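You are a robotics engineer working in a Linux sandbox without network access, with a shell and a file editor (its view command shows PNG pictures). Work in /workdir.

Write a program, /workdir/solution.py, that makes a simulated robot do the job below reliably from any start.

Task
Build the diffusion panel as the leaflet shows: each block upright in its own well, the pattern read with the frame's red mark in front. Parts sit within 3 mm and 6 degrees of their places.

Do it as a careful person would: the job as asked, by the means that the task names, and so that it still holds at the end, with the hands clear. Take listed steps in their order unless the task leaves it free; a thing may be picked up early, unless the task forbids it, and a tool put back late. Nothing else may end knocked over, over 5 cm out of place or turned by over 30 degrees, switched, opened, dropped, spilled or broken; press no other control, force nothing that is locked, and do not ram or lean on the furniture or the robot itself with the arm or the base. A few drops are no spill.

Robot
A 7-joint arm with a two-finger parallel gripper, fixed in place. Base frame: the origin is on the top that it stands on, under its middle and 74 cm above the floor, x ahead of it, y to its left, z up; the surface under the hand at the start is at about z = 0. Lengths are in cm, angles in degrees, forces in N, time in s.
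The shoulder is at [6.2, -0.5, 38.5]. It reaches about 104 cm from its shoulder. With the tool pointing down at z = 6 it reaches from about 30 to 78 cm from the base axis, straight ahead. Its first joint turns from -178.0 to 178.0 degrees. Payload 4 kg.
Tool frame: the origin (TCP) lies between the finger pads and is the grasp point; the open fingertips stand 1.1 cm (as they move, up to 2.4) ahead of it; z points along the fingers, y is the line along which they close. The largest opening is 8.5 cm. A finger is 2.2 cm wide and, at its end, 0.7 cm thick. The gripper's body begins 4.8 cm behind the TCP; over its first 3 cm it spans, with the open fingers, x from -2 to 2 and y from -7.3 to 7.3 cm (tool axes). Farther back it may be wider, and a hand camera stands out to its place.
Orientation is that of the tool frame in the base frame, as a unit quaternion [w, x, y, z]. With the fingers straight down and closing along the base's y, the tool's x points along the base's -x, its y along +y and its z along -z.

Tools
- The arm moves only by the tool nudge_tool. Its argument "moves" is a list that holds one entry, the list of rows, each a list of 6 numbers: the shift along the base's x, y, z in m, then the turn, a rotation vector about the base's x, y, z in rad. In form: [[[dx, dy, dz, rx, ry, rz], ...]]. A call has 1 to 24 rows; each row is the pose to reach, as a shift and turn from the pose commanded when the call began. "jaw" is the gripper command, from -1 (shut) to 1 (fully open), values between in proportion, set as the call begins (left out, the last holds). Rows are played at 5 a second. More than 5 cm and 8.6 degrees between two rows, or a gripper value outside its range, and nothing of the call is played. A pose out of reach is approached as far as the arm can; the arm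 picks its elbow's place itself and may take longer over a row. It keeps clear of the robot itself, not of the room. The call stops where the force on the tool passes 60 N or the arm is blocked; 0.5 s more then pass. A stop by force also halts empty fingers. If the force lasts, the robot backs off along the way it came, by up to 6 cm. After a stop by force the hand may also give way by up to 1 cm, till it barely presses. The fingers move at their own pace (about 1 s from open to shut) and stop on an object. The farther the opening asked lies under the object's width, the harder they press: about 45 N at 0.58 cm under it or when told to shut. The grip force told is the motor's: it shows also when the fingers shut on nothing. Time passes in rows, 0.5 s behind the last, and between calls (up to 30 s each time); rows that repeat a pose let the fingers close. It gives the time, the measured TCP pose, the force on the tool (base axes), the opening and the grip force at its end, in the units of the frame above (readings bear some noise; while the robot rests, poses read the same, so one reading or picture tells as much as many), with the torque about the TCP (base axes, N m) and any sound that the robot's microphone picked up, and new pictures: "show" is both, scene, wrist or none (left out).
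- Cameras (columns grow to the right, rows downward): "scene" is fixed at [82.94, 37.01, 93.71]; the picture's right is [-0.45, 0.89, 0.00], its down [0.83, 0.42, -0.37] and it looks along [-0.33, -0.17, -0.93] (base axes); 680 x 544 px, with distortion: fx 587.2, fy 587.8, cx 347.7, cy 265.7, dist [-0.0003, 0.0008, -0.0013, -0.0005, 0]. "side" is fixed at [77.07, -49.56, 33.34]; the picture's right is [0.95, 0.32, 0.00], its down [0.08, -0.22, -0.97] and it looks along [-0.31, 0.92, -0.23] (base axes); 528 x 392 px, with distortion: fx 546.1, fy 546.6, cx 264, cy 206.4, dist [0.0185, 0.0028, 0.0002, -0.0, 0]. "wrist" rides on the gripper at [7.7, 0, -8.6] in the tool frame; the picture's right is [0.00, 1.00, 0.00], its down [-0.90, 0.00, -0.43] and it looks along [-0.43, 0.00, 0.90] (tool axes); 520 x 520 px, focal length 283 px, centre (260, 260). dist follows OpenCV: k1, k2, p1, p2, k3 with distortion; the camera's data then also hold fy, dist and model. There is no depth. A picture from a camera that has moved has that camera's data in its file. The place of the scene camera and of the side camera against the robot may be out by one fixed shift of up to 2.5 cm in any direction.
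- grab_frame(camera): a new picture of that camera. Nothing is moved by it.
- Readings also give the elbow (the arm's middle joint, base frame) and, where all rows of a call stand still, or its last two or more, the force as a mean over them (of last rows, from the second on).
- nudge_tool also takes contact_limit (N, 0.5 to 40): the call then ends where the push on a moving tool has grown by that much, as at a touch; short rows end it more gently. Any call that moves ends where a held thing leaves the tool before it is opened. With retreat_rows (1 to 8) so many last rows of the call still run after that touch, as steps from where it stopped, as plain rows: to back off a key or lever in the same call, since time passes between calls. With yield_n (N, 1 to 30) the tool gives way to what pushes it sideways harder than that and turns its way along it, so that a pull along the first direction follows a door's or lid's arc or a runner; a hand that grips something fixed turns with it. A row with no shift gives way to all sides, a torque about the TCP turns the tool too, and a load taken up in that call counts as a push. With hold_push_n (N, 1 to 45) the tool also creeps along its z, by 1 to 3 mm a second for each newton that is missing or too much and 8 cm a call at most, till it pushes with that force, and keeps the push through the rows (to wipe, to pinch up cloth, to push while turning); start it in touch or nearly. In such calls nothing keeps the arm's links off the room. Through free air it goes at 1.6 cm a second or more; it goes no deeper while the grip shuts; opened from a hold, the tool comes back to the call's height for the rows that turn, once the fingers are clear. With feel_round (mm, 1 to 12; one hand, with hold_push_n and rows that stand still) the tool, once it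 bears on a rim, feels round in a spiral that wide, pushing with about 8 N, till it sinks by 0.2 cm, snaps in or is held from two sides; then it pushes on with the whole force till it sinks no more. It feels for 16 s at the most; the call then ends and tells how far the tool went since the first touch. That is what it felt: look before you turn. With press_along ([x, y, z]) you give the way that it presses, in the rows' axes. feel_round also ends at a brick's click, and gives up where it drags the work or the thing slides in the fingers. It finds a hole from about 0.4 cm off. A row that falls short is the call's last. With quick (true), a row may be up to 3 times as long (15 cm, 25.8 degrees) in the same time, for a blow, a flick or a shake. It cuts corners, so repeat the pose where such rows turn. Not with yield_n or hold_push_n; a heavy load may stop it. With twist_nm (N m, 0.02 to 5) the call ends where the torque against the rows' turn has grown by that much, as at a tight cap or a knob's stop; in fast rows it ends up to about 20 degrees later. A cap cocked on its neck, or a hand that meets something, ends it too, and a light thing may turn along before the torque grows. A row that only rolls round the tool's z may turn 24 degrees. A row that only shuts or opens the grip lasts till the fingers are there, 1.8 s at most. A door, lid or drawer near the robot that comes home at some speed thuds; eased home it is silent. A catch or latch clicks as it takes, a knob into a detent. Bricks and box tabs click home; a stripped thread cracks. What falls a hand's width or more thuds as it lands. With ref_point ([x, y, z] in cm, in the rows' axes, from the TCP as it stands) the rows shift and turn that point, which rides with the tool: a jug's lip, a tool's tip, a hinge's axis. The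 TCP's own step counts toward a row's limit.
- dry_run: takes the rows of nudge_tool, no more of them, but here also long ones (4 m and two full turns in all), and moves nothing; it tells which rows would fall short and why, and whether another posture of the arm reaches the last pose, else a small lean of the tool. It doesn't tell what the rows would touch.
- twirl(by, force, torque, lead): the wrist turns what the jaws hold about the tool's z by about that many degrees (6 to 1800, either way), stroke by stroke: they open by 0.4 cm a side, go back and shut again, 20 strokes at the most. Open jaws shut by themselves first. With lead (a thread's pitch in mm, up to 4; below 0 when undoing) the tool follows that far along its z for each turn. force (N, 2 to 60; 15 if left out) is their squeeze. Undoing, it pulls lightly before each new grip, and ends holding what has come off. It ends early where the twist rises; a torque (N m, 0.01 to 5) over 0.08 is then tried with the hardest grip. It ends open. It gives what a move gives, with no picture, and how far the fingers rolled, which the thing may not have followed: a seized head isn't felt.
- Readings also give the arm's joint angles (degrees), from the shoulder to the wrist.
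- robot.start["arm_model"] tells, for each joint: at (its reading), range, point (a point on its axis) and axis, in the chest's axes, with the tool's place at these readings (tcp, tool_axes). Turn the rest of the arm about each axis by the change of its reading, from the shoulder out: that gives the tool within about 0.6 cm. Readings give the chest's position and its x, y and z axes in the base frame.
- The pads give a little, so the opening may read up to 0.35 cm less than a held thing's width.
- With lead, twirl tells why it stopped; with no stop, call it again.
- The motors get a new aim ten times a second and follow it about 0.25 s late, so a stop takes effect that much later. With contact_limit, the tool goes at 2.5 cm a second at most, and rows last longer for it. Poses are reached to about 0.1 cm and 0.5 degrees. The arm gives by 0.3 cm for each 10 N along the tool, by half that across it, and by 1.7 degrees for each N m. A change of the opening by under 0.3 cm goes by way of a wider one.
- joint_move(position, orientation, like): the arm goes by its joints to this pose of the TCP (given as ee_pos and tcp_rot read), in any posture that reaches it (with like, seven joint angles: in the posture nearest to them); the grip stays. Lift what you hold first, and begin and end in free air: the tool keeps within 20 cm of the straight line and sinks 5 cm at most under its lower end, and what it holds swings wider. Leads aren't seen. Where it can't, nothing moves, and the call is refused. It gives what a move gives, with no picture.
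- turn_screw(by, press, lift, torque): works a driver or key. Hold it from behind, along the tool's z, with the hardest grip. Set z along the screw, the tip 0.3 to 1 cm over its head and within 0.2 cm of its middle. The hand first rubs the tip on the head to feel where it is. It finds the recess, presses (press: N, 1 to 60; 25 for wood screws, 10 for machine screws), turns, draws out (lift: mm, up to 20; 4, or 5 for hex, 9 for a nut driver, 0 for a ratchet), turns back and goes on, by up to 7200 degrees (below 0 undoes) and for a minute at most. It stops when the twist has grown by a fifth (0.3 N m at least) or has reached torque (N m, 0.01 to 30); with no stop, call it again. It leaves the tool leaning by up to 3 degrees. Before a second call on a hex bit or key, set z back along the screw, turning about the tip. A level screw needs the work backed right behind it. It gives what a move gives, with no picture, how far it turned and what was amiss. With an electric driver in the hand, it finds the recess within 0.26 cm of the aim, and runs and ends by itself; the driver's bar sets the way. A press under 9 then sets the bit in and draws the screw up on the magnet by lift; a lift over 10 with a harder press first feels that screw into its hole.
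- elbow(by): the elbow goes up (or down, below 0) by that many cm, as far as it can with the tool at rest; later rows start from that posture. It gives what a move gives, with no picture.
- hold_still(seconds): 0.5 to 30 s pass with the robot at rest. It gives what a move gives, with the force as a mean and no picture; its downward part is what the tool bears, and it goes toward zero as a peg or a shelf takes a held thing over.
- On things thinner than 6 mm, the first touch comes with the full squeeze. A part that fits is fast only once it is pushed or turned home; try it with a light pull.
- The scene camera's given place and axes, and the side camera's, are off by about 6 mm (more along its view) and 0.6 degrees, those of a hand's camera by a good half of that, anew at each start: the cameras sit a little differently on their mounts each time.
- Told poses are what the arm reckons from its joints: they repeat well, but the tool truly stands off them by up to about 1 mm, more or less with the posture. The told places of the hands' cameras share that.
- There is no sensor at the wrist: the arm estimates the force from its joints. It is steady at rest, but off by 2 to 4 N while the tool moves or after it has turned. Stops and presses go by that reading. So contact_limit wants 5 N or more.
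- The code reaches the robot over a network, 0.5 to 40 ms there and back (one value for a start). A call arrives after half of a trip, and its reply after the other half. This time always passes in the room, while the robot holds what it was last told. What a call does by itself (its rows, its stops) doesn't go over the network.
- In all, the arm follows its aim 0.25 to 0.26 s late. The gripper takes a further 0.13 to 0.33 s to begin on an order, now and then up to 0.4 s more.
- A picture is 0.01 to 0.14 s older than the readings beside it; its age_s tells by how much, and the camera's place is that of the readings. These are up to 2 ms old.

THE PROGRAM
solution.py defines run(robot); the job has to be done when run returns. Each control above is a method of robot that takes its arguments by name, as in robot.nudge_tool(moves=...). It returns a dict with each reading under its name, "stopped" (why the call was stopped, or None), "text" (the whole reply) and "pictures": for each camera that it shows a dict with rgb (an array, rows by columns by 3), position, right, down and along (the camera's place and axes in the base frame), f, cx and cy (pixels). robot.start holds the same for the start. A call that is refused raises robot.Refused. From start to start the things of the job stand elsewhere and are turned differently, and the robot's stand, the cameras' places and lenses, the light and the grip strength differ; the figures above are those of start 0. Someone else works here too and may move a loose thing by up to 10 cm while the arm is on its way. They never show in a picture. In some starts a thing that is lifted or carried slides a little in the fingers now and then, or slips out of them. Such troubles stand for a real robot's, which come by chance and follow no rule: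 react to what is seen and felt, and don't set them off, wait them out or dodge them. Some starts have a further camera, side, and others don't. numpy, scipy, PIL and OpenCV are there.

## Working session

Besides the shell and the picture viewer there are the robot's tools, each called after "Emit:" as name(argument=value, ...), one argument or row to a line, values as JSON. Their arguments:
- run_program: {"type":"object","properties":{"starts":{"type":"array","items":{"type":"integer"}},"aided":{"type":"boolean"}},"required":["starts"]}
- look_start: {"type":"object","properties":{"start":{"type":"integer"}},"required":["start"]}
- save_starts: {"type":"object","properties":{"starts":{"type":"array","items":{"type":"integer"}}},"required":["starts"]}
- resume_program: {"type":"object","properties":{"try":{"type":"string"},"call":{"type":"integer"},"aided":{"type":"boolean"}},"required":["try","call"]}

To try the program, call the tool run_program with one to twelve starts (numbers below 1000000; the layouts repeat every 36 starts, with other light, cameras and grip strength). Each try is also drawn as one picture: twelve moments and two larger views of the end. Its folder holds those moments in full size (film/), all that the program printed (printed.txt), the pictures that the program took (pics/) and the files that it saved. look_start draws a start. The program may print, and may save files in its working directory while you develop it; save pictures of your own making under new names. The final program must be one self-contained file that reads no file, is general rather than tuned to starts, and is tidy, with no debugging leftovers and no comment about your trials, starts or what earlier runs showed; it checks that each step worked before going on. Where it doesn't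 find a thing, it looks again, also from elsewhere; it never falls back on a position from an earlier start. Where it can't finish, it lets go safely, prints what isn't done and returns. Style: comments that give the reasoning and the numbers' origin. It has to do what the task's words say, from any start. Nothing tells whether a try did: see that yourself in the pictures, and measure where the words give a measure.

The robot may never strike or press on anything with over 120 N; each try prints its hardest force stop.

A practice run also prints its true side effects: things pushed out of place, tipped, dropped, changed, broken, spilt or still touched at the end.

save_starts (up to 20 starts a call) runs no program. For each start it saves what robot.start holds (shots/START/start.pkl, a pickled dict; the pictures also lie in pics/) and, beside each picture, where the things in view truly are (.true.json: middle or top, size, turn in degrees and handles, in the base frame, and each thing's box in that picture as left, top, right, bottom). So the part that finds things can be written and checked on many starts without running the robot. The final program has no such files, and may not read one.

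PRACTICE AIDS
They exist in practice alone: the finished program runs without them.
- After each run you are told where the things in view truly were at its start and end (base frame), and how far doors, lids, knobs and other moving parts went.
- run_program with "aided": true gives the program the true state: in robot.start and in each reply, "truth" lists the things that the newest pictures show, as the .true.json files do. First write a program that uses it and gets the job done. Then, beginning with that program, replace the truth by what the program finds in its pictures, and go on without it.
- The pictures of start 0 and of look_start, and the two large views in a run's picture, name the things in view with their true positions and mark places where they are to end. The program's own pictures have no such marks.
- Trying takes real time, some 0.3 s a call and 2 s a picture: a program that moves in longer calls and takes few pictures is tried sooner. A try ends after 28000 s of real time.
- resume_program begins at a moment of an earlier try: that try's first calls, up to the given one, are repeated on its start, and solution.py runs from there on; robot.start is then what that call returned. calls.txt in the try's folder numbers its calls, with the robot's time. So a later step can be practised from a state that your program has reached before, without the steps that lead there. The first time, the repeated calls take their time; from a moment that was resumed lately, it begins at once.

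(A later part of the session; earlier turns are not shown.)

```bash
cd /workdir && sed -n 298,322p src/p2_vision.py; cat src/p3_arm.py src/p4_plan.py
```

```text
# ------------------------------------------------------------------------------- finding things

def find_frame(view, mat_z=TABLE_Z + 0.5, load=()):
    """The frame, from a red bar of the mark's size that has the grid of wells beside it.

    `load` holds the blocks that are in the frame already, in its axes; they hide parts of the grid.
    """
    scale = 5
    middle = view.eye - view.axes[:, 2] * view.eye[2] / min(view.axes[2, 2], -0.3)
    ground = Box((*middle[:2], mat_z + FRAME_SIZE[2]), np.eye(3), (70, 70, 0))
    rgb, valid = view.flatten(ground, scale)
    best, best_share = None, 0.55
    for bar, _ in patches(opened(is_red(rgb) & valid, 2), ground, scale):
        if abs(2 * bar.half[0] - MARK_LENGTH) > 1.5 or bar.half[1] > 1.6:
            continue
        pixel = view.project(bar.centre)[1] / view.focal
        for axes in (bar.axes, bar.axes * [-1, -1, 1]):
            frame = Frame(bar.centre + axes @ [0, MARK_OFFSET, -FRAME_SIZE[2] / 2], axes)
            view.cover([block.carried(frame.centre, frame.axes) for block in load])
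            reaches = np.ceil([0.9 / pixel, 0.6 / pixel, 3, 2])
            frame = fit(frame, [view], np.array([1, 1, 1, 0.01, 0.01, 0.1]), reaches)
            share, count = support(frame, [view])
            if count > 150 - 5 * len(load) and share > best_share:
                best, best_share = frame, share
    return best and best.at(best.centre, turn(UP * bearing(best.axes[:, 0])))


# ------------------------------------------------------------------------------------------ arm

SHOULDER_AT = np.array([6.0, 0.0, 38.5])
HAND_LENGTH = 31.0          # from the wrist's joint to the TCP
ARM_LENGTH = 71.5           # from the shoulder to the wrist's joint, 2 cm short of the full stretch
FULLY_OPEN = 8.5
ROWS_PER_CALL, ROW_TURN = 24, 7.5 * DEG


def posed(points, pose):
    return points @ pose[1].T + pose[0]


def holding(block, grip):
    """The tool's pose when a block that sits in it as `grip` is at this place."""
    axes = block.axes @ grip.axes.T
    return block.centre - axes @ grip.centre, axes


def raised(pose, height):
    """The pose so much higher.  The way runs along the pads, so they don't rub on a leaning block."""
    position, axes = pose
    way = UP - axes[:, 1] * axes[2, 1]
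    return position + way * height / way[2], axes


def arm_span(pose):
    return pose[0] - HAND_LENGTH * pose[1][:, 2] - SHOULDER_AT


def attitude(pose):
    """The tool's swing away from straight down, as a rotation vector, and its heading."""
    swing = unit(np.cross(pose[1][:, 2], UP)) * tilt(pose[1])
    return swing, bearing(turn(-swing) @ pose[1][:, 0])


def roll(pose):
    """The last joint's angle, roughly: the heading against the arm's own direction."""
    return wrap(attitude(pose)[1] - bearing(arm_span(pose)))


def in_reach(pose):
    """The last joint goes to 175 degrees, and a leaning tool uses some of that up."""
    return 26 < np.linalg.norm(arm_span(pose)) < ARM_LENGTH and abs(roll(pose)) + tilt(pose[1]) < 160 * DEG


def drawn_in(pose):
    """The pose, moved level towards the robot as far as it takes to reach it."""
    span = arm_span(pose)
    excess = np.hypot(*span[:2]) - np.sqrt(ARM_LENGTH ** 2 - span[2] ** 2)
    return pose[0] - level(bearing(span)) * max(excess, 0), pose[1]


class Arm:
    """`pose` is where the tool is measured to be, `aim` where it was told to be; rows start from that."""

    def __init__(self, robot):
        self.robot = robot
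        self.read(robot.start)
        self.aim = self.pose

    def read(self, reply):
        self.pictures = reply.get("pictures") or {}
        self.opening, self.stopped = reply["width"], reply["stopped"]
        self.last_joint = reply["joint angles"][-1] * DEG
        if "wrist" in self.pictures:
            self.pose = tool_pose(self.pictures["wrist"])
        else:
            self.pose = np.array(reply["ee_pos"]), Rotation.from_quat(np.roll(reply["tcp_rot"], -1)).as_matrix()

    def line(self, start, goal, step):
        """Poses from start to goal.  The hand turns the way round that its last joint allows."""
        (swing_a, heading_a), (swing_b, heading_b) = attitude(start), attitude(goal)
        joint_turn = roll(goal) - self.last_joint
        spin = wrap(heading_b - heading_a)
        if abs(spin) > 10 * DEG:
            spin = joint_turn + wrap(spin - joint_turn)
        count = int(max(np.linalg.norm(goal[0] - start[0]) / step,
                        (abs(spin) + np.linalg.norm(swing_b - swing_a)) / ROW_TURN)) + 1
        return [(start[0] + s * (goal[0] - start[0]),
                 turn(swing_a + s * (swing_b - swing_a)) @ pointing_down(heading_a + s * spin))
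                for s in np.arange(1, count + 1) / count]

    def follow(self, poses, opening=None, show="none", **limits):
        """Go through the poses, and tell whether the tool got to the last."""
        poses = list(poses) + [poses[-1]]       # a row of rest, as pictures are older than readings
        if opening is not None:
            limits["jaw"] = 2 * min(opening, FULLY_OPEN) / FULLY_OPEN - 1
        while poses:
            part, poses = poses[:ROWS_PER_CALL], poses[ROWS_PER_CALL:]
            position, axes = self.aim
            rows = [np.r_[(p - position) / 100, turn_vector(a @ axes.T)].tolist() for p, a in part]
            self.read(self.robot.nudge_tool(moves=[rows], show="none" if poses else show, **limits))
            if not self.track_aim(part[-1]):
                return False
        return True

    def track_aim(self, goal):
        """Work out the aim after a call, and tell whether it is the goal."""
        position, axes = goal
        if self.stopped:        # the aim stays on its line, as far as the tool got
            way = unit(goal[0] - self.aim[0])
            position = position + way * ((self.pose[0] - position) @ way)
        shift, rotation = self.pose[0] - position, turn_vector(self.pose[1] @ axes.T)
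        on_course = np.linalg.norm(shift) < 0.5 and np.linalg.norm(rotation) < 2 * DEG
        # The tool settles anywhere within 0.5 mm of its aim, so readings only correct that by degrees.
        trust = 1 if not on_course else 0.25 if "wrist" in self.pictures and not self.stopped else 0
        self.aim = position + trust * shift, turn(turn_vector(turn(trust * rotation) @ axes))
        return on_course and not self.stopped

    def go(self, goal, step, **options):
        return self.follow(self.line(self.aim, goal, step), **options)

    def set_opening(self, opening):
        """The fingers begin up to 0.7 s late, so opening is waited for; shutting waits by itself."""
        self.follow([self.aim], opening)
        for _ in range(3):
            if self.opening > opening - 0.3:
                break
            self.follow([self.aim])

    def picture(self, camera="wrist"):
        """The picture that came with the last move, if the tool was then at rest; else a new one."""
        if self.stopped or camera not in self.pictures:
            self.follow([self.aim], show="wrist" if camera == "wrist" else "both")
        return self.pictures.pop(camera, None) or self.robot.grab_frame(camera=camera)["pictures"][camera]


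# ------------------------------------------------------------------------------------- planning

STEEPEST = 62 * DEG         # beyond this lean the wrist comes down among the blocks
RELEASE_GAP = 0.9           # how much the fingers open to let go
# How deep the fingers take a block, and what that costs.  A block stands 2 cm above the frame or
# the next shorter kind, and no finger fits the 0.5 cm between two blocks: 1.6 always has room.
GRIP_DEPTHS = ((2.7, 0.0), (1.6, 0.4), (1.1, 2.0), (0.8, 3.0))
GRIP_GAPS = ((1.6, 0.0), (0.8, 0.8))        # how much wider than the block they come, and the cost

Goal = namedtuple("Goal", "block well")
Move = namedtuple("Move", "cost block pose opening goal")


def grasps(block):
    """Ways to take a block, as (cost, pose, width): square to its upper face or leaning about the pads' normal."""
    for u, y, down in (block.axes @ CUBE_TURNS).transpose(0, 2, 1):
        length, width, height = 2 * np.abs(np.array([u, y, down]) @ block.axes) @ block.half
        if -down[2] < abs(u[2]) or abs(y[2]) > 0.72 or width > FULLY_OPEN - 1:
            continue
        places = (0, length / 2 - 1.5, 1.5 - length / 2) if length > 4.5 else (0,)
        for pitch, place, (depth, cost) in itertools.product(np.arange(-60, 61, 15) * DEG, places, GRIP_DEPTHS):
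            axes = np.stack([u, y, down], 1) @ turn([0, pitch, 0])
            # A leaning pad, 2.2 wide, goes as deep with its lower corner, and is centred on the block.
            tip = (block.centre + down * (depth - 1.1 * abs(np.sin(pitch)) - height / 2)
                   + u * (place + np.clip(depth / 2 * np.tan(pitch), -1, 1)))
            pose = tip - axes[:, 2] * tip_reach(width), axes
            if tilt(axes) < STEEPEST:
                yield cost + 0.2 * abs(place) + 0.3 * max(width - SIDE, 0), pose, round(width, 1)


class Bench:
    """What is known to be on the table, and what can be done with it next."""

    def __init__(self):
        self.frame = self.mat = self.leaflet = None
        self.plan = {}          # well: the kind that belongs there
        self.placed = {}        # well: its block, in the frame's axes
        self.loose = []
        self.failures = []      # tool poses at which something went wrong

    def seated(self):
        return [block.carried(self.frame.centre, self.frame.axes) for block in self.placed.values()]

    def things(self, but=None):
        boxes = [self.frame, self.leaflet] + self.seated() + self.loose
        return [box for box in boxes if box and not (but and box.tag == but.tag)]

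    def obstacles(self, but=None):
        return self.things(but) + ([self.mat] if self.mat else [])

    def empty_wells(self, kind):
        return [well for well in self.plan if self.plan[well] == kind and well not in self.placed]

    def strays(self):
        """The loose blocks that don't stand on the mat, the uppermost first."""
        return sorted((b for b in self.loose if not b.stands_on(self.frame.mat_z)), key=lambda b: -b.centre[2])

    def remove(self, block):
        self.loose = [b for b in self.loose if b.tag != block.tag]
        self.placed = {well: b for well, b in self.placed.items() if b.tag != block.tag}

    def add(self, block):
        """Note where a block is.  It counts as placed within the task's 3 mm and 6 degrees."""
        self.remove(block)
        for well in self.empty_wells(block.kind):
            seat = self.frame.seat(well, block)
            if np.linalg.norm(seat.centre - block.centre) < 0.3 and angle_between(seat.axes, block.axes) < 6 * DEG:
                self.placed[well] = seat.relative_to(self.frame.centre, self.frame.axes)
                return
        self.loose.append(block)

    def free_spots(self, block, shunned=None):
        """Roomy places on the mat, near the block, well away from the edges and from `shunned`."""
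        ticks = [np.arange(-h + 4, h - 4, 1.5) for h in self.mat.half[:2]]
        grid = np.stack(np.meshgrid(*ticks, self.mat.half[2] + 2), -1).reshape(-1, 3)
        spots = self.mat.world(grid)
        room = np.min([box.distance(spots) for box in self.things(but=block)], 0)
        inland = (self.mat.half - np.abs(grid))[:, :2].min(1)
        merit = (np.minimum(room, 7) + 0.4 * np.minimum(inland, 9) - 0.04 * np.linalg.norm(spots - block.centre, axis=1)
                 - 0.3 * np.maximum(np.linalg.norm((spots - SHOULDER_AT)[:, :2], axis=1) - 58, 0))
        chosen = []
        for k in np.argsort(-merit):
            if (room[k] > 4 and not (shunned and shunned.distance(spots[k]) < 12)
                    and all(np.linalg.norm(spots[k] - other) > 5 for other in chosen)):
                chosen.append(spots[k])
        return chosen[:12]

    def well_goals(self, block):
        return [Goal(self.frame.seat(well, block), well) for well in self.empty_wells(block.kind)]

    def standing_goals(self, block, shunned=None):
        return [Goal(block.at(spot, turn(UP * yaw * DEG) @ self.mat.axes).stood_on(self.frame.mat_z), None)
                for spot in self.free_spots(block, shunned) for yaw in (0, 45)]

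    def lying_goals(self, block):
        """Places to lay a block down from which it can then be stood up."""
        laid = (block.at((*spot[:2], self.frame.mat_z + SIDE / 2), self.mat.axes @ turn([0, 90 * DEG, 0]))
                for spot in self.free_spots(block))
        handy = (Goal(b, None) for b in laid if self.plan_move(b, self.standing_goals(b)))
        return list(itertools.islice(handy, 2))

    def awkwardness(self, pose):
        """The cost of a pose: least with the hand upright, the camera outward, and no failure there."""
        failed = sum(np.linalg.norm(pose[0] - p) < 2 and angle_between(pose[1], a) < 10 * DEG for p, a in self.failures)
        return tilt(pose[1]) / (15 * DEG) + tilt(pose[1]) ** 2 + 0.3 * abs(attitude(pose)[1]) + 1.5 * failed

    def tightness(self, pose, openings, block):
        """The cost of the hand's way down to a pose and up again; infinite if there is no way."""
        if not (in_reach(pose) and in_reach(raised(pose, 10))):
            return np.inf
        obstacles, least = self.obstacles(but=block), 0.7
        for height, opening in itertools.product((0, 2, 4, 7), openings):
            least = clearance(posed(hand_skin(opening), raised(pose, height)), obstacles, least)
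            if least < 0.15:
                return np.inf
        return 3 * (0.7 - least)

    def plan_release(self, grip, width, goals):
        """The first goal that can be served with this grip, as (cost, goal, pose); else None."""
        for goal in goals:
            poses = [holding(goal.block.at(goal.block.centre, axes), grip) for axes in goal.block.axes @ BLOCK_TURNS]
            steepest = 47 * DEG if goal.well else STEEPEST
            offers = [(self.awkwardness(pose) + self.tightness(pose, (width, width + RELEASE_GAP), grip), goal, pose)
                      for pose in poses if -pose[1][2, 2] > np.cos(steepest)]
            best = min(offers, key=lambda offer: offer[0], default=[np.inf])
            if best[0] < np.inf:
                return best
        return None

    def plan_move(self, block, goals):
        """The cheapest way to take this block to one of the goals; None if there is none."""
        best = Move(np.inf, *[None] * 4)
        options = [(cost + self.awkwardness(pose), pose, width) for cost, pose, width in grasps(block)]
        for cost, pose, width in sorted(options, key=lambda option: option[0]):
            if cost >= best.cost:
                break
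            grip = block.relative_to(*pose)
            # What lies between the pads must not run into the palm or the camera.
            core = Box(grip.centre, grip.axes, grip.half - np.abs(grip.axes[1]))
            if core.distance(hand_skin(width)).min() < 0.3:
                continue
            extra, gap = min((price + self.tightness(pose, (width + gap, width), block), gap) for gap, price in GRIP_GAPS)
            release = cost + extra < best.cost and self.plan_release(grip, width, goals)
            if release and cost + extra + release[0] < best.cost:
                best = Move(cost + extra + release[0], block, pose, min(width + gap, FULLY_OPEN), release[1])
        return best if best.block else None

    def make_room(self, block):
        """A move that takes one of the block's neighbours out of the hand's way."""
        def gap(other):
            return block.distance(other.skin(1.0)).min()

        for other in sorted((b for b in self.things(but=block) if b.kind >= 0 and gap(b) < 6), key=gap):
            move = self.plan_move(other, self.standing_goals(other, shunned=block))
            if move:
                return move
        return None

    def possible_moves(self):
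        """Moves in the order in which they are wanted; None for each that can't be made."""
        strays = self.strays()
        for block in strays:
            yield self.plan_move(block, self.standing_goals(block))
            yield self.plan_move(block, self.lying_goals(block))
        yield from map(self.make_room, strays)
        for kind in range(len(KINDS)):
            blocks = [b for b in self.loose if b.kind == kind and b not in strays and self.empty_wells(kind)]
            blocks.sort(key=lambda b: self.frame.distance(b.centre))
            yield from (self.plan_move(b, self.well_goals(b)) for b in blocks)
            yield from map(self.make_room, blocks)
```

```bash
cd /workdir && cat src/p5_job.py; cat dev/wrap.py dev/build.sh dev/common.py
```

```text
# -------------------------------------------------------------------------------------- the job

HIGH = 33.0                 # a height of the TCP at which the hand clears even an upright A3 sheet
BERTH = 2.0                 # what the hand and its load keep from everything as they travel
TOUCH = 7.0                 # N; the arm's sense of force is off by up to 4 N as it moves
OVER_RIM = 0.35             # how far over its well a block is lined up
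# Where to try next when a block lands on the rim, in the tool's x and y.  The play is 0.05 a side,
# and x, which is partly along the camera's view, is the less certain.
RIM_SEARCH = ((0, 0), (0.07, 0), (-0.07, 0), (0.14, 0), (-0.14, 0), (0, 0.07), (0, -0.07))
MOST_MOVES = 70             # twenty blocks, and plenty for mishaps


class Job:
    def __init__(self, robot):
        self.arm, self.bench = Arm(robot), Bench()
        self.mount, self.cast = np.zeros(6), (0.0, 0.0)
        self.grip = None        # the held block, in the tool frame

    # Moving about

    def held(self):
        return self.grip and self.grip.carried(*self.arm.pose)

    def body(self, opening=None):
        """Points over the hand and its load, with the fingers as they are and as they will be."""
        parts = [hand_skin(round(min(w, FULLY_OPEN), 1)) for w in (self.arm.opening, opening) if w is not None]
        return np.vstack(parts + ([self.grip.skin(0.9)] if self.grip else []))

    def is_free(self, body, pose, berth=BERTH):
        """An empty hand also stays above the tallest block, wherever someone may have put it."""
        points = posed(body, pose)
        if self.bench.leaflet is None:
            return pose[0][2] > HIGH - 3
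        lowest = self.bench.frame.mat_z + (FRAME_SIZE[2] if self.grip else max(LENGTHS)) + berth / 2
        return points[:, 2].min() > lowest and clearance(points, self.bench.obstacles(), berth) >= berth

    def clear_above(self, pose, opening=None, berth=BERTH):
        body = self.body(opening)
        for height in np.arange(0, 40, 0.5):
            if self.is_free(body, drawn_in(raised(pose, height)), berth):
                break
        return drawn_in(raised(pose, height))

    def travel(self, goal, opening=None, show="wrist"):
        """Up, across at the least height that is safe, and down to the first free pose over the goal."""
        arm, body = self.arm, self.body(opening)
        goal = self.clear_above(goal, opening)
        step = 2.5 if self.grip else 3.5
        start = self.clear_above(arm.aim, opening)
        for z in np.arange(min(start[0][2], goal[0][2]), 50, 1.5):
            up, over = (drawn_in(raised(pose, max(z - pose[0][2], 0))) for pose in (start, goal))
            across = [drawn_in(pose) for pose in arm.line(up, over, step)]
            if all(self.is_free(body, pose, 0.9 * BERTH) for pose in across):
                break
        # The arm rounds corners unless it rests in them; the fingers move only once they are clear.
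        rise = arm.line(arm.aim, start, 2.0) + arm.line(start, up, step)
        arrived = np.linalg.norm(up[0] - arm.aim[0]) < 0.3 or arm.follow(rise)
        self.check_load()
        arrived = arrived and arm.follow(across + arm.line(over, goal, step), opening, show)
        self.check_load()
        if not arrived:
            raise Trouble(f"the hand didn't get through ({arm.stopped or 'out of reach'})", arm.pose[0])

    def check_load(self):
        if self.grip and self.arm.opening < 2 * np.abs(self.grip.axes[1]) @ self.grip.half - 0.5:
            block, self.grip = self.held(), None
            raise Trouble(f"the {KINDS[block.kind]} block has left the fingers", block.centre)

    def lower(self, pose):
        """Feel the way to a pose among the blocks."""
        arrived = self.arm.go(pose, 0.5, contact_limit=TOUCH + 1, show="wrist")
        self.check_load()
        if not arrived:
            self.bench.failures.append(pose)
            raise Trouble(f"the way down wasn't free ({self.arm.stopped or 'out of reach'})", pose[0])

    # Looking

    def view(self):
        view = View(self.arm.picture(), self.arm.opening, self.mount, self.cast)
        view.cover(self.bench.things())
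        return view

    def view_of(self, target, distance, heading=0.0, pitch=0.0):
        """Look at a place.  It is put 8 degrees off the tool's axis, clear of the fingers in the picture."""
        axes = pointing_down(heading, pitch)
        eye = np.array([*target[:2], TABLE_Z + 3]) - distance * axes @ turn([0, -8 * DEG, 0])[:, 2]
        self.travel((eye - axes @ CAMERA_AT, axes), None if self.grip else FULLY_OPEN)
        view = self.view()
        if self.grip:
            view.hand.append(Box(self.held().centre, self.held().axes, self.grip.half + 0.3))
        return view

    def views_along(self, area):
        """Views from a row of places along an area, about 14 cm apart."""
        span = max(area.half[0] - 12, 14)
        places = [area.world([s, 0, 0]) for s in np.linspace(-span, span, int(span / 7) + 2)]
        places.sort(key=lambda p: (p - area.centre) @ (area.centre - self.arm.pose[0]))
        return [self.view_of(place - [3, 0, 0], 37) for place in places]

    def views_round(self, place):
        shifts = ((0, -10, 0, 0), (0, 0, 0, -20), (0, 10, 0, 0), (0, 0, 0, 25), (0, 0, 0, 5))
        return [self.view_of(place + shift[:3], 27, pitch=shift[3] * DEG) for shift in shifts]

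    def spot_frame(self):
        """A rough place of the frame and its mat, from the scene camera or else from a sweep of the hand's."""
        for azimuth in np.array([0, 40, 80, -40, -80, 0]) * DEG:
            for view in (View(self.arm.picture("scene")), self.view()):
                frame = find_frame(view)
                if frame:
                    view.cast = colour_cast(view, frame)
                    return frame, find_mat([view], frame)
            self.travel((45 * level(azimuth) + UP * HIGH, pointing_down(azimuth, 15 * DEG)), show="both")
        raise Trouble("the frame is nowhere to be seen")

    def get_bearings(self):
        """Find the frame, the mat and the leaflet, and calibrate the hand camera."""
        bench = self.bench = Bench()
        rough, mat = self.spot_frame()
        views = self.views_along(mat)
        views.sort(key=lambda view: np.linalg.norm(view.eye - rough.centre))
        bench.frame = frame = next(filter(None, map(find_frame, views)), None)
        if frame is None:
            raise Trouble("the hand camera doesn't show the frame")
        self.cast = colour_cast(views[0], frame)
        views = [view.adjusted(self.mount, self.cast) for view in views]
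        bench.leaflet = find_leaflet(views, frame)
        if bench.leaflet is None:
            views += [self.view_of(frame.centre, 42, heading * DEG) for heading in (-60, 0, 60)]
            bench.leaflet = find_leaflet(views, frame)
        if bench.leaflet is None:
            raise Trouble("the leaflet is nowhere to be seen")
        close = [self.view_of(frame.centre, 26, heading * DEG, pitch * DEG)
                 for heading, pitch in ((90, 0), (0, -22), (0, 25), (-80, 0))]
        result = calibrate(views + close, frame)
        if result is None:
            raise Trouble("the views of the frame disagree")
        self.mount, bench.frame = result
        views = [view.adjusted(self.mount, self.cast) for view in views + close]
        bench.leaflet = find_leaflet(views, frame) or bench.leaflet
        for view in views:
            view.cover(bench.things())
        bench.mat = find_mat(views, bench.frame)
        self.read_leaflet()
        self.take_stock(views)

    def read_leaflet(self):
        """Look down on the page from over its foot, where no block hides it, until two readings agree."""
        leaflet, readings = self.bench.leaflet, []
        facing = bearing(leaflet.axes[:, 2])
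        for height, along in itertools.product((23, 30), (13, 10, 16, 3, -3, -10, -15)):
            foot = leaflet.world([along, -leaflet.half[1], 0])
            self.travel((foot + 3 * level(facing) + height * UP, pointing_down(facing)))
            reading = read_plan(self.view(), leaflet)
            if reading and reading in readings:
                self.bench.plan = reading
                return
            readings.append(reading)
        raise Trouble("the leaflet's plan can't be read")

    def missing(self):
        """How many blocks of each kind the plan needs beyond those that are known."""
        known = [box.kind for box in self.bench.things() + [self.grip] if box]
        return [list(self.bench.plan.values()).count(kind) - known.count(kind) for kind in range(len(KINDS))]

    def take_stock(self, views):
        """Bring what is known in line with these views, and search them for what is missing."""
        bench = self.bench

        def cover():
            for view in views:
                view.cover(bench.things())

        cover()
        share, count = support(bench.frame, views)
        if count > 100 and share < BELIEVED:
            bench.frame = follow_frame(views, bench.frame, list(bench.placed.values()))
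            cover()
        before = dict(bench.placed)
        for block in bench.loose + bench.seated():
            belief = credit(block, views)
            if belief is None or sum(support(block, [view])[1] >= 12 for view in views) < 2:
                continue
            if block in bench.strays() or belief < (0.8 if block in bench.loose else BELIEVED):
                bench.remove(block)
                block = locate(block, views, bench.frame.mat_z)
                if (credit(block, views) or 0) > BELIEVED:
                    bench.add(block)
        surroundings = Box(bench.mat.centre, bench.mat.axes, bench.mat.half + [12, 12, 0])
        # Twice each, since a block is only made out once those that hide parts of it are known.
        for area, standing in [(bench.mat, True)] * 2 + [(surroundings, False)] * 2:
            if max(self.missing()) > 0:
                cover()
                for block in find_blocks(views, self.missing(), area, bench.obstacles(), standing):
                    bench.add(block)
        # Deep between tall ones a block is hard to see.  If it is nowhere else, it is still there.
        doubted = [well for well in before if well not in bench.placed]
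        for well in doubted:
            if self.missing()[before[well].kind] > 0:
                bench.placed[well] = before[well]

    def look_over(self, place):
        """Look round a place, and if a block is then missing, over the whole mat and past its ends."""
        mat = self.bench.mat
        self.take_stock(self.views_round(place))
        if max(self.missing()) > 0:
            self.take_stock(self.views_along(Box(mat.centre, mat.axes, mat.half + 8)))

    def confirm(self, block):
        """See that a block is still where it is thought to be, and measure it more closely."""
        view = self.view()
        play = STANDING if block.stands_on(self.bench.frame.mat_z) else 0.05 * ANYHOW
        fitted = fit(block, [view], play, (6, 3, 2))
        view.cover(self.bench.things(but=block) + [fitted])
        belief = credit(fitted, [view], 1.5)
        if belief is not None and belief < BELIEVED:
            raise Trouble(f"the {KINDS[block.kind]} block isn't where it was", block.centre)
        return fitted

    def measure_load(self):
        """Measure the held block and the frame in one picture, so that the camera's errors cancel."""
        bench, view = self.bench, self.view()
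        self.check_load()
        block = find_held(view, self.held())
        if block:
            self.grip = block.relative_to(*self.arm.pose)
        view.cover([self.held()], afresh=False)
        frame = fit(bench.frame, [view], np.array([0.1, 0.1, 0, 0, 0, 0.004]))
        share, count = support(frame, [view])
        if count > 40 and share < 0.5:
            raise Trouble("the frame isn't where it was", frame.centre)
        bench.frame = frame

    # Handling blocks

    def pick(self, move):
        """Come down in stages with a look before each, as the block may be moved at any time."""
        block, pose, grip = move.block, move.pose, move.block.relative_to(*move.pose)
        self.travel(pose, move.opening)
        over_top = block.top() + 0.7 - min(pad.carried(*pose).bottom() for pad in hand_boxes(move.opening)[:2])
        for height in (over_top, 0, 0, 0):
            block = self.confirm(block)
            pose = holding(block, grip)
            if np.linalg.norm(pose[0] - self.arm.pose[0]) < 0.15:
                break
            if not height or self.arm.pose[0][2] > pose[0][2] + height + 1:
                self.lower(raised(pose, height))
        else:
            self.bench.failures.append(pose)
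            raise Trouble(f"the fingers don't line up with the {KINDS[block.kind]} block", block.centre)
        # The pads centre the block and square it up; the rest stays as it was seen.
        self.grip = grip.at(block.relative_to(*self.arm.pose).centre * [1, 0, 1], grip.axes)
        self.arm.set_opening(0)
        if abs(self.arm.opening - 2 * np.abs(grip.axes[1]) @ grip.half) > 0.4:
            self.grip = None
            self.arm.set_opening(move.opening)
            self.bench.failures.append(pose)
            raise Trouble(f"the fingers didn't close on the {KINDS[block.kind]} block", block.centre)
        self.bench.remove(block)

    def seated_pose(self, well):
        return holding(self.bench.frame.seat(well, self.held()), self.grip)

    def line_up(self, well):
        """Bring the held block upright and square to just over its well, and measure it there."""
        for _ in range(4):
            arrived = self.arm.go(raised(self.seated_pose(well), WELL_DEPTH + OVER_RIM), 0.5,
                                  contact_limit=TOUCH + 1, show="wrist")
            self.measure_load()
            # A block that has slid down the pads meets the rim early; any other touch is a surprise.
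            if not arrived and self.held().bottom() > self.bench.frame.top() + 0.5:
                raise Trouble("something is in the way over the well", self.held().centre)
            position, axes = raised(self.seated_pose(well), WELL_DEPTH + OVER_RIM)
            if np.linalg.norm(position - self.arm.aim[0]) < 0.25 and angle_between(axes, self.arm.aim[1]) < DEG:
                return

    def insert(self, well):
        """Let the block down into its well.  It is in once its foot is seen well below the rim."""
        arm = self.arm
        for shift in RIM_SEARCH:
            self.line_up(well)
            position, axes = self.seated_pose(well)
            seated = position + pointing_down(attitude(arm.aim)[1]) @ [*shift, 0], axes
            over = raised(seated, WELL_DEPTH + OVER_RIM)
            arm.follow([over, over] + arm.line(over, seated, 0.2), contact_limit=TOUCH, show="wrist")
            self.measure_load()
            sunk = self.bench.frame.top() - self.held().bottom()
            if sunk > 0.6 * WELL_DEPTH:
                return
            arm.go(raised(arm.aim, max(sunk, 0) + OVER_RIM), 0.5)
        raise Trouble("the block won't go into its well", self.held().centre)

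    def set_down(self, goal):
        """Let the held block down on the mat, the last bit slowly and a little past the touch."""
        self.lower(raised(holding(goal.turned_like(self.held()), self.grip), 1.0))
        self.measure_load()
        pose = holding(goal.turned_like(self.held()), self.grip)
        self.arm.go(raised(pose, 0.6), 0.5)
        self.arm.go(raised(pose, -0.15), 0.2, contact_limit=TOUCH)
        if self.held().bottom() > self.bench.frame.mat_z + 0.5:
            raise Trouble("the block doesn't get down to the mat", goal.centre)

    def deliver(self, goals):
        """Take the held block to the first of these goals that it can reach, let go, and check it."""
        bench = self.bench
        width = round(2 * np.abs(self.grip.axes[1]) @ self.grip.half, 1)
        release = bench.plan_release(self.grip, width, goals)
        if release is None:
            raise Trouble("there is nowhere to put the held block", self.held().centre)
        _, goal, pose = release
        try:
            self.travel(pose)
            self.measure_load()
            if goal.well:
                # The way down between the neighbours has 0.5 cm a side: first get right over the well.
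                seated = self.seated_pose(goal.well)
                self.arm.go(raised(seated, self.arm.aim[0][2] - seated[0][2]), 1.0)
                self.insert(goal.well)
            else:
                self.set_down(goal.block)
        except Trouble:
            bench.failures.append(pose)
            raise
        block, self.grip = self.held(), None
        block = bench.frame.seat(goal.well, block) if goal.well else goal.block.at(
            (*block.centre[:2], goal.block.centre[2]), goal.block.axes)
        self.arm.set_opening(width + RELEASE_GAP)
        bench.loose.append(block)
        self.arm.go(self.clear_above(self.arm.aim), 1.5, show="wrist")
        bench.add(self.confirm(block))

    def any_goals(self):
        """Where a held block can go if it can't go where it was meant to."""
        yield from self.bench.standing_goals(self.held())
        yield from self.bench.lying_goals(self.held())

    def build(self):
        bench, look_at, checked, goals = self.bench, None, False, []
        if max(self.missing()) > 0:
            look_at = bench.frame.centre
        for _ in range(MOST_MOVES):
            try:
                if look_at is not None:
                    place, look_at = look_at, None
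                    self.look_over(place)
                if self.grip:
                    again, goals = bench.well_goals(self.held()) if goals and goals[0].well else [], []
                    self.deliver(itertools.chain(again, self.any_goals()))
                    continue
                move = next(filter(None, bench.possible_moves()), None)
                if move is None:
                    if checked:
                        return
                    look_at, checked = bench.frame.centre, True
                    continue
                unsettled, checked, goals = bool(bench.strays()), False, [move.goal]
                self.pick(move)
                self.deliver(itertools.chain(goals, self.any_goals()))
                if unsettled:       # what leaned on the block may have shifted
                    look_at = move.block.centre
            except Trouble as trouble:
                print(f"Looking again, as {trouble}.")
                look_at = trouble.near

    def finish(self):
        """Put down what is still held, gently, and take the hand clear."""
        if self.grip:
            self.arm.go(raised(self.arm.pose, TABLE_Z - self.held().bottom()), 0.4, contact_limit=TOUCH)
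            self.arm.set_opening(self.arm.opening + RELEASE_GAP)
            self.grip = None
        self.arm.go(drawn_in(raised(self.arm.pose, max(HIGH - self.arm.pose[0][2], 0))), 2.5)


def run(robot):
    job = Job(robot)
    try:
        for _ in range(3):
            try:
                job.get_bearings()
                break
            except Trouble as trouble:
                print(f"Starting over, as {trouble}.")
        if job.bench.plan:
            job.build()
    except robot.Refused as refusal:
        print(f"The robot refused a move: {refusal}")
    job.finish()
    empty = [well for well in Frame.wells if well not in job.bench.placed]
    if empty:
        print(f"Not done: no block in the wells {empty} (row from the back, column from the left).")
    else:
        print("The panel is built.")


# ---- dev logging
import pickle as _pk, traceback as _tb, time as _time, builtins as _bi
_run=run
def run(robot):
    log=[]; LF=open('log.txt','w'); np.set_printoptions(suppress=True,linewidth=200,precision=2)
    def L(*a): _bi.print(f'[{len(log)-1} t={log[-1][2].get("time_s")}]',*a,file=LF,flush=True)
    def strip(r):
        r=dict(r); r['pictures']={k:{a:b for a,b in p.items() if a!='rgb'} for k,p in (r.get('pictures') or {}).items()}; return r
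    class Proxy:
        Refused=robot.Refused
        start={k:v for k,v in robot.start.items() if k!='truth'}
        def __getattr__(s,n):
            def call(**kw):
                r=getattr(robot,n)(**kw); log.append((n,kw,strip(r)))
                if r.get('stopped') or 'out of reach' in r['text']: L('STOP',r.get('stopped'),r.get('force'),r.get('ee_pos'),r.get('joint angles'))
                if r.get('sound'): L('SOUND',r['sound'])
                return {k:v for k,v in r.items() if k!='truth'}
            return call
    log.append(('start',{},strip(robot.start)))
    said=[]
    def pr(*a):
        L('PRINT',*a); said.append(a)
        if len(said)<9 or not a[0].startswith('Look'): _bi.print(f'[{len(log)-1}]',a[0].replace('Looking again, as ','')[:70] if a[0].startswith('Look') else a[0])
    globals()['print']=pr
    def B(b): return b and f'{"CTOB"[b.kind]}{b.centre} lean {b.lean/DEG:.0f}'
    def hook(name,before=None,after=None):
        f=getattr(Job,name)
        def g(s,*a,**k):
            if before: L(name,*before(s,*a,**k))
            r=f(s,*a,**k)
            if after: L(name+' done',*after(s,r,*a,**k))
            return r
        setattr(Job,name,g)
    hook('pick',lambda s,m:(B(m.block),f'cost {m.cost:.1f} tilt {tilt(m.pose[1])/DEG:.0f} head {attitude(m.pose)[1]/DEG:.0f} open',m.opening,m.block.relative_to(*m.pose).centre,m.goal.well or B(m.goal.block)),lambda s,r,m:(s.grip.centre,s.arm.opening))
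    hook('measure_load',None,lambda s,r:(s.grip.centre,f'lean {s.held().lean/DEG:.1f} foot',s.held().bottom().round(2),(s.bench.frame.local(s.held().centre)[:2]+[2.05,0])%4.1-2.05,'frame',s.bench.frame.centre))
    hook('line_up',lambda s,w:(w,)); hook('insert',lambda s,w:(w,))
    hook('take_stock',None,lambda s,r,v:('missing',s.missing(),'placed',len(s.bench.placed),'strays',[B(b) for b in s.bench.strays()]))
    try: _run(Proxy())
    except Exception: pr(_tb.format_exc())
    finally: _pk.dump(log,open('log.pkl','wb'))
    _bi.print('retries',(lambda t:t.count('line_up')-t.count('insert'))(open('log.txt').read()),'cpu',round(_time.process_time()))
cd /workdir; python3 - "$1" <<'P'
import glob,sys
parts=[open(f).read().strip('\n') for f in sorted(glob.glob('src/p*.py'))]
s='\n\n\n'.join(parts)+'\n'
if sys.argv[1]=='dev': s+=open('dev/wrap.py').read()
open('solution.py','w').write(s)
P
python3 -c "import solution"; rm -rf __pycache__
import sys,pickle,glob,json,time,cv2,numpy as np
np.set_printoptions(suppress=True,linewidth=200,precision=2)
exec(''.join(open(f).read() for f in sorted(glob.glob('/workdir/src/p*.py'))))
def draw(view,boxes,s=1,col=(255,0,255)):
    im=cv2.resize(view.rgb[:,:,::-1].astype('u1'),None,fx=s,fy=s,interpolation=cv2.INTER_CUBIC)
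    for b in boxes:
        for al,a,c in zip(EDGE_ALONG,EDGE_FACE_A,EDGE_FACE_B):
            u,d=view.project(b.world(np.array([a+c+al,a+c-al])*b.half))
            e=b.local(view.eye)
            if d.min()>1 and (e@a>b.half@abs(a) or e@c>b.half@abs(c)):
                u=((u+.5)*s-.5)*16
                cv2.line(im,tuple(u[0].astype(int).tolist()),tuple(u[1].astype(int).tolist()),col,1,cv2.LINE_AA,4)
    return im
def sheet(ims,name='dev/a.png',n=3):
    while len(ims)%n: ims.append(ims[0]*0)
    cv2.imwrite(name,np.vstack([np.hstack(ims[i:i+n]) for i in range(0,len(ims),n)]))
```

```bash
cd /workdir && bash dev/build.sh dev
```

```text
(no output)
```

Emit:
run_program(
  starts=[0,3,35,5,9,28],
  aided=true,
)

```text
start 0: the program ran to its end; ended at 1366 s after 627 calls; force stops 0; side effects: none; picture: runs/010_start0/film.png
truly, at the start (base frame, cm): panel frame middle [46.8, 27.0, 2.2], turned 90.0 degrees; panel block middle [52.3, 2.0, 3.4], turned 86.0 degrees; panel block middle [45.3, -5.0, 5.4], turned 93.0 degrees; panel block middle [52.3, 45.0, 2.4], turned 91.0 degrees; panel block middle [44.8, 53.7, 4.4], turned 169.0 degrees; panel block middle [45.3, 9.0, 3.4], turned 87.0 degrees; panel block middle [38.3, 45.0, 4.4], turned 94.0 degrees; panel block middle [59.3, 45.0, 2.4], turned 92.0 degrees; panel block middle [52.3, 52.0, 3.4], turned 90.0 degrees; panel block middle [38.3, 2.0, 5.4], turned 88.0 degrees; panel block middle [59.3, 2.0, 2.4], turned 86.0 degrees; panel block middle [45.3, 59.0, 5.4], turned 93.0 degrees; panel block middle [51.0, -3.6, 4.4], turned 84.0 degrees; panel block middle [52.3, 59.0, 5.4], turned 89.0 degrees; panel block middle [57.9, 10.3, 2.4], turned 1.0 degrees; panel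 block middle [36.7, 8.5, 4.4], turned -45.0 degrees
truly, at the end (base frame, cm): panel frame middle [46.8, 27.0, 2.2], turned 90.0 degrees; panel block middle [53.0, 22.9, 4.9], turned 0.0 degrees; panel block middle [48.9, 18.8, 6.9], turned 90.0 degrees; panel block middle [44.8, 35.2, 3.9], turned 90.0 degrees; panel block middle [48.9, 35.2, 5.9], turned 90.0 degrees; panel block middle [40.7, 18.8, 4.9], turned 180.0 degrees; panel block middle [40.7, 31.0, 5.9], turned -180.0 degrees; panel block middle [48.9, 31.1, 3.9], turned 180.0 degrees; panel block middle [44.8, 27.0, 4.9], turned -180.0 degrees; panel block middle [40.8, 22.8, 6.9], turned 90.0 degrees; panel block middle [53.0, 18.8, 3.9], turned 90.0 degrees; panel block middle [53.0, 35.2, 6.9], turned 90.0 degrees; panel block middle [53.0, 27.0, 5.9], turned 0.0 degrees; panel block middle [48.9, 27.0, 6.9], turned 91.0 degrees; panel block middle [40.7, 27.0, 3.9], turned 0.0 degrees; panel block middle [44.8, 18.8, 5.9], turned 0.0 degrees
[155] the block won't go into its well.
[191] the block won't go into its well.
[229] the way down wasn't free (stopped in row 8: the force on the tool chan
[330] the block won't go into its well.
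[481] the block won't go into its well.
[524] the block won't go into its well.
[546] the cream block isn't where it was.
[561] the cream block isn't where it was.
[627] Not done: no block in the wells [(0, 2), (1, 1), (1, 2), (1, 4), (2, 3)] (row from the back, column from the left).
retries 40 cpu 236

start 3: the program ran to its end; ended at 659 s after 308 calls; force stops 0; side effects: none; picture: runs/010_start3/film.png
truly, at the start (base frame, cm): panel frame middle [46.8, 27.0, 2.2], turned 90.0 degrees; panel block middle [52.3, 2.0, 3.4], turned 86.0 degrees; panel block middle [45.3, -5.0, 5.4], turned 93.0 degrees; panel block middle [51.4, 43.6, 2.4], turned -40.0 degrees; panel block middle [45.3, 52.0, 4.4], turned 89.0 degrees; panel block middle [45.3, 9.0, 3.4], turned 87.0 degrees; panel block middle [38.3, 45.0, 4.4], turned 94.0 degrees; panel block middle [59.3, 45.0, 2.4], turned 92.0 degrees; panel block middle [53.4, 52.4, 3.4], turned 63.0 degrees; panel block middle [38.3, 2.0, 5.4], turned 88.0 degrees; panel block middle [59.3, 2.0, 2.4], turned 86.0 degrees; panel block middle [45.3, 59.0, 5.4], turned 93.0 degrees; panel block middle [52.3, -5.0, 4.4], turned 91.0 degrees; panel block middle [52.3, 59.0, 5.4], turned 89.0 degrees; panel block middle [59.3, 9.0, 2.4], turned 87.0 degrees; panel block middle [38.3, 9.0, 4.4], turned 94.0 degrees
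truly, at the end (base frame, cm): panel frame middle [46.8, 27.0, 2.2], turned 90.0 degrees; panel block middle [44.7, 27.0, 4.9], turned 90.0 degrees; panel block middle [48.9, 27.0, 6.9], turned 90.0 degrees; panel block middle [40.7, 27.0, 3.9], turned 0.0 degrees; panel block middle [48.8, 22.9, 5.9], turned -90.0 degrees; panel block middle [40.7, 35.2, 4.9], turned 90.0 degrees; panel block middle [40.7, 31.1, 5.9], turned -90.0 degrees; panel block middle [44.8, 35.2, 3.9], turned -180.0 degrees; panel block middle [53.0, 31.2, 4.9], turned 0.0 degrees; panel block middle [40.7, 22.9, 6.9], turned 90.0 degrees; panel block middle [53.0, 18.8, 3.9], turned 90.0 degrees; panel block middle [53.0, 35.2, 6.9], turned 90.0 degrees; panel block middle [53.0, 27.1, 5.9], turned 180.0 degrees; panel block middle [48.9, 18.9, 6.9], turned 90.0 degrees; panel block middle [48.9, 31.1, 3.9], turned 90.0 degrees; panel block middle [44.8, 18.8, 5.9], turned 180.0 degrees
[14] the orange block isn't where it was.
[170] the orange block has left the fingers.
[248] the brown block has left the fingers.
[308] The panel is built.
retries 4 cpu 42

start 35: the program ran to its end; ended at 953 s after 498 calls; force stops 0; side effects: none; picture: runs/010_start35/film.png
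truly, at the start (base frame, cm): panel frame middle [48.7, 26.2, 2.2], turned 103.0 degrees; panel block middle [52.3, 2.0, 3.4], turned 86.0 degrees; panel block middle [45.3, -5.0, 5.4], turned 93.0 degrees; panel block middle [52.3, 45.0, 2.4], turned 91.0 degrees; panel block middle [45.3, 52.0, 4.4], turned 89.0 degrees; panel block middle [45.3, 9.0, 3.4], turned 87.0 degrees; panel block middle [38.3, 45.0, 4.4], turned 94.0 degrees; panel block middle [59.3, 45.0, 2.4], turned 92.0 degrees; panel block middle [52.3, 52.0, 3.4], turned 90.0 degrees; panel block middle [38.3, 2.0, 5.4], turned 88.0 degrees; panel block middle [59.3, 2.0, 2.4], turned 86.0 degrees; panel block middle [45.3, 59.0, 5.4], turned 93.0 degrees; panel block middle [53.6, -3.9, 4.4], turned -62.0 degrees; panel block middle [54.2, 57.7, 5.4], turned -101.0 degrees; panel block middle [59.3, 9.0, 2.4], turned 87.0 degrees; panel block middle [38.3, 9.0, 4.4], turned 94.0 degrees
truly, at the end (base frame, cm): panel frame middle [48.8, 26.3, 2.2], turned 103.0 degrees; panel block middle [46.8, 25.8, 4.9], turned 13.0 degrees; panel block middle [52.9, 35.6, 6.9], turned -77.0 degrees; panel block middle [42.8, 24.9, 3.9], turned 103.0 degrees; panel block middle [48.9, 34.7, 5.9], turned -167.0 degrees; panel block middle [44.6, 16.9, 4.9], turned 103.0 degrees; panel block middle [48.7, 17.8, 5.9], turned -167.0 degrees; panel block middle [45.0, 33.8, 3.9], turned -167.0 degrees; panel block middle [55.7, 23.7, 4.9], turned -167.0 degrees; panel block middle [43.7, 20.9, 6.9], turned 103.0 degrees; panel block middle [56.6, 19.6, 3.9], turned 103.0 degrees; panel block middle [50.7, 26.7, 6.9], turned 103.0 degrees; panel block middle [54.8, 27.7, 5.9], turned -167.0 degrees; panel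 block middle [52.6, 18.8, 6.9], turned -167.0 degrees; panel block middle [49.9, 30.7, 3.9], turned 103.0 degrees; panel block middle [41.9, 28.9, 5.9], turned 103.0 degrees
[138] the teal block has left the fingers.
[208] the block won't go into its well.
[244] the block won't go into its well.
[334] the block won't go into its well.
[351] the orange block has left the fingers.
[362] the orange block has left the fingers.
[363] the hand didn't get through (stopped in row 1: the held thing left the
[449] the block won't go into its well.
[498] The panel is built.
retries 38 cpu 63

start 5: the program ran to its end; ended at 432 s after 246 calls; force stops 0; side effects: none; picture: runs/010_start5/film.png
truly, at the start (base frame, cm): panel frame middle [47.2, 27.3, 2.2], turned 90.0 degrees; panel block middle [52.5, 2.3, 3.4], turned 86.0 degrees; panel block middle [45.4, -4.6, 5.4], turned 93.0 degrees; panel block middle [52.8, 45.3, 2.4], turned 91.0 degrees; panel block middle [45.9, 52.4, 4.4], turned 89.0 degrees; panel block middle [45.5, 9.4, 3.4], turned 87.0 degrees; panel block middle [40.4, 43.9, 4.4], turned 60.0 degrees; panel block middle [59.1, 43.9, 2.4], turned -137.0 degrees; panel block middle [54.3, 52.0, 3.4], turned 178.0 degrees; panel block middle [38.5, 2.4, 5.4], turned 88.0 degrees; panel block middle [59.5, 2.2, 2.4], turned 86.0 degrees; panel block middle [46.0, 59.4, 5.4], turned 93.0 degrees; panel block middle [52.4, -4.7, 4.4], turned 91.0 degrees; panel block middle [53.0, 59.3, 5.4], turned 89.0 degrees; panel block middle [59.5, 9.2, 2.4], turned 87.0 degrees; panel block middle [38.5, 9.4, 4.4], turned 94.0 degrees
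truly, at the end (base frame, cm): panel frame middle [47.2, 27.3, 2.2], turned 90.0 degrees; panel block middle [45.2, 27.4, 4.9], turned 89.0 degrees; panel block middle [45.4, -4.6, 5.4], turned 93.0 degrees; panel block middle [45.3, 35.6, 3.9], turned 89.0 degrees; panel block middle [45.9, 52.4, 4.4], turned 89.0 degrees; panel block middle [41.2, 35.6, 4.9], turned 0.0 degrees; panel block middle [41.1, 31.5, 5.9], turned 179.0 degrees; panel block middle [41.1, 27.4, 3.9], turned 180.0 degrees; panel block middle [53.4, 23.2, 4.9], turned 180.0 degrees; panel block middle [38.5, 2.4, 5.4], turned 88.0 degrees; panel block middle [53.3, 19.1, 3.9], turned 89.0 degrees; panel block middle [46.0, 59.4, 5.4], turned 93.0 degrees; panel block middle [52.4, -4.7, 4.4], turned 91.0 degrees; panel block middle [53.0, 59.3, 5.4], turned 89.0 degrees; panel block middle [49.3, 31.5, 3.9], turned 90.0 degrees; panel block middle [38.4, 9.4, 4.4], turned 98.0 degrees
[176] the orange block has left the fingers.
[180] the hand didn't get through (out of reach).
[184] the hand didn't get through (out of reach).
[190] the hand didn't get through (out of reach).
[191] the hand didn't get through (out of reach).
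[192] the hand didn't get through (out of reach).
[193] the hand didn't get through (out of reach).
[194] the hand didn't get through (out of reach).
[246] Not done: no block in the wells [(0, 1), (1, 0), (1, 3), (2, 0), (2, 1), (2, 2), (2, 4), (3, 2), (3, 4)] (row from the back, column from the left).
retries 8 cpu 33

start 9: the program ran to its end; ended at 3718 s after 1166 calls; force stops 0; side effects: none; picture: runs/010_start9/film.png
truly, at the start (base frame, cm): panel frame middle [46.8, 27.0, 2.2], turned 90.0 degrees; panel block middle [53.7, 2.3, 3.4], turned -1.0 degrees; panel block middle [45.3, -5.0, 5.4], turned 93.0 degrees; panel block middle [52.3, 45.0, 2.4], turned 91.0 degrees; panel block middle [46.2, 51.0, 4.4], turned -124.0 degrees; panel block middle [45.3, 9.0, 3.4], turned 87.0 degrees; panel block middle [38.3, 45.0, 4.4], turned 94.0 degrees; panel block middle [60.6, 44.8, 2.4], turned -177.0 degrees; panel block middle [52.3, 52.0, 3.4], turned 90.0 degrees; panel block middle [38.3, 2.0, 5.4], turned 88.0 degrees; panel block middle [60.8, 1.6, 2.4], turned -83.0 degrees; panel block middle [45.3, 59.0, 5.4], turned 93.0 degrees; panel block middle [52.3, -5.0, 4.4], turned 91.0 degrees; panel block middle [52.3, 59.0, 5.4], turned 89.0 degrees; panel block middle [60.6, 9.3, 2.4], turned 174.0 degrees; panel block middle [38.3, 9.0, 4.4], turned 94.0 degrees
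truly, at the end (base frame, cm): panel frame middle [46.8, 27.0, 2.2], turned 90.0 degrees; panel block middle [44.8, 27.0, 4.9], turned 0.0 degrees; panel block middle [48.9, 27.0, 6.9], turned 0.0 degrees; panel block middle [40.7, 27.1, 3.9], turned 90.0 degrees; panel block middle [48.9, 35.2, 5.9], turned -90.0 degrees; panel block middle [40.7, 18.8, 4.9], turned 90.0 degrees; panel block middle [44.8, 18.9, 5.9], turned -180.0 degrees; panel block middle [48.9, 31.2, 3.9], turned -90.0 degrees; panel block middle [53.0, 22.9, 4.9], turned -180.0 degrees; panel block middle [40.6, 22.9, 6.9], turned 90.0 degrees; panel block middle [44.8, 22.9, 3.9], turned 90.0 degrees; panel block middle [48.9, 18.8, 6.9], turned 90.0 degrees; panel block middle [40.6, 31.1, 5.9], turned 0.0 degrees; panel block middle [44.7, 31.1, 6.9], turned -90.0 degrees; panel block middle [44.8, 35.2, 3.9], turned 180.0 degrees; panel block middle [44.4, -3.5, 4.4], turned 90.0 degrees
[146] the block won't go into its well.
[182] the block won't go into its well.
[344] the block won't go into its well.
[437] the block won't go into its well.
[444] the frame isn't where it was.
[517] the block won't go into its well.
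[534] something is in the way over the well.
[560] the way down wasn't free (stopped in row 3: the force on the tool chan
[1166] Not done: no block in the wells [(0, 1), (0, 2), (0, 3), (1, 1), (1, 2), (2, 2), (2, 3), (3, 2), (3, 4)] (row from the back, column from the left).
retries 35 cpu 1651

start 28: the program ran to its end; ended at 943 s after 480 calls; force stops 0; side effects: none; picture: runs/010_start28/film.png
truly, at the start (base frame, cm): panel frame middle [47.4, 25.6, 2.2], turned 90.0 degrees; panel block middle [53.1, 0.6, 3.4], turned 86.0 degrees; panel block middle [46.2, -6.4, 5.4], turned 93.0 degrees; panel block middle [52.8, 43.6, 2.4], turned 91.0 degrees; panel block middle [45.7, 50.6, 4.4], turned 89.0 degrees; panel block middle [46.1, 7.6, 3.4], turned 87.0 degrees; panel block middle [38.8, 43.5, 4.4], turned 94.0 degrees; panel block middle [59.8, 43.7, 2.4], turned 92.0 degrees; panel block middle [52.1, 48.9, 3.4], turned 86.0 degrees; panel block middle [39.1, 0.5, 5.4], turned 88.0 degrees; panel block middle [60.1, 0.7, 2.4], turned 86.0 degrees; panel block middle [45.7, 57.6, 5.4], turned 93.0 degrees; panel block middle [53.2, -6.4, 4.4], turned 91.0 degrees; panel block middle [52.7, 57.6, 5.4], turned 89.0 degrees; panel block middle [58.6, 7.7, 2.4], turned -174.0 degrees; panel block middle [39.8, 9.4, 4.4], turned -138.0 degrees
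truly, at the end (base frame, cm): panel frame middle [47.5, 25.6, 2.2], turned 90.0 degrees; panel block middle [53.7, 21.5, 4.9], turned 90.0 degrees; panel block middle [53.6, 33.9, 6.9], turned 90.0 degrees; panel block middle [49.5, 29.7, 3.9], turned -90.0 degrees; panel block middle [49.6, 21.5, 5.9], turned 90.0 degrees; panel block middle [41.3, 33.7, 4.9], turned 91.0 degrees; panel block middle [45.5, 17.4, 5.9], turned -180.0 degrees; panel block middle [45.5, 21.4, 3.9], turned 0.0 degrees; panel block middle [45.5, 25.6, 4.9], turned 90.0 degrees; panel block middle [45.4, 29.7, 6.9], turned 90.0 degrees; panel block middle [53.7, 17.4, 3.9], turned 90.0 degrees; panel block middle [49.6, 17.4, 6.9], turned 90.0 degrees; panel block middle [53.7, 25.6, 5.9], turned 0.0 degrees; panel block middle [49.6, 25.6, 6.9], turned 90.0 degrees; panel block middle [45.4, 33.8, 3.9], turned -90.0 degrees; panel block middle [41.3, 29.6, 5.9], turned 90.0 degrees
[13] the orange block isn't where it was.
[58] the cream block isn't where it was.
[184] the block won't go into its well.
[220] the block won't go into its well.
[263] the hand didn't get through (out of reach).
[480] The panel is built.
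retries 27 cpu 57
```

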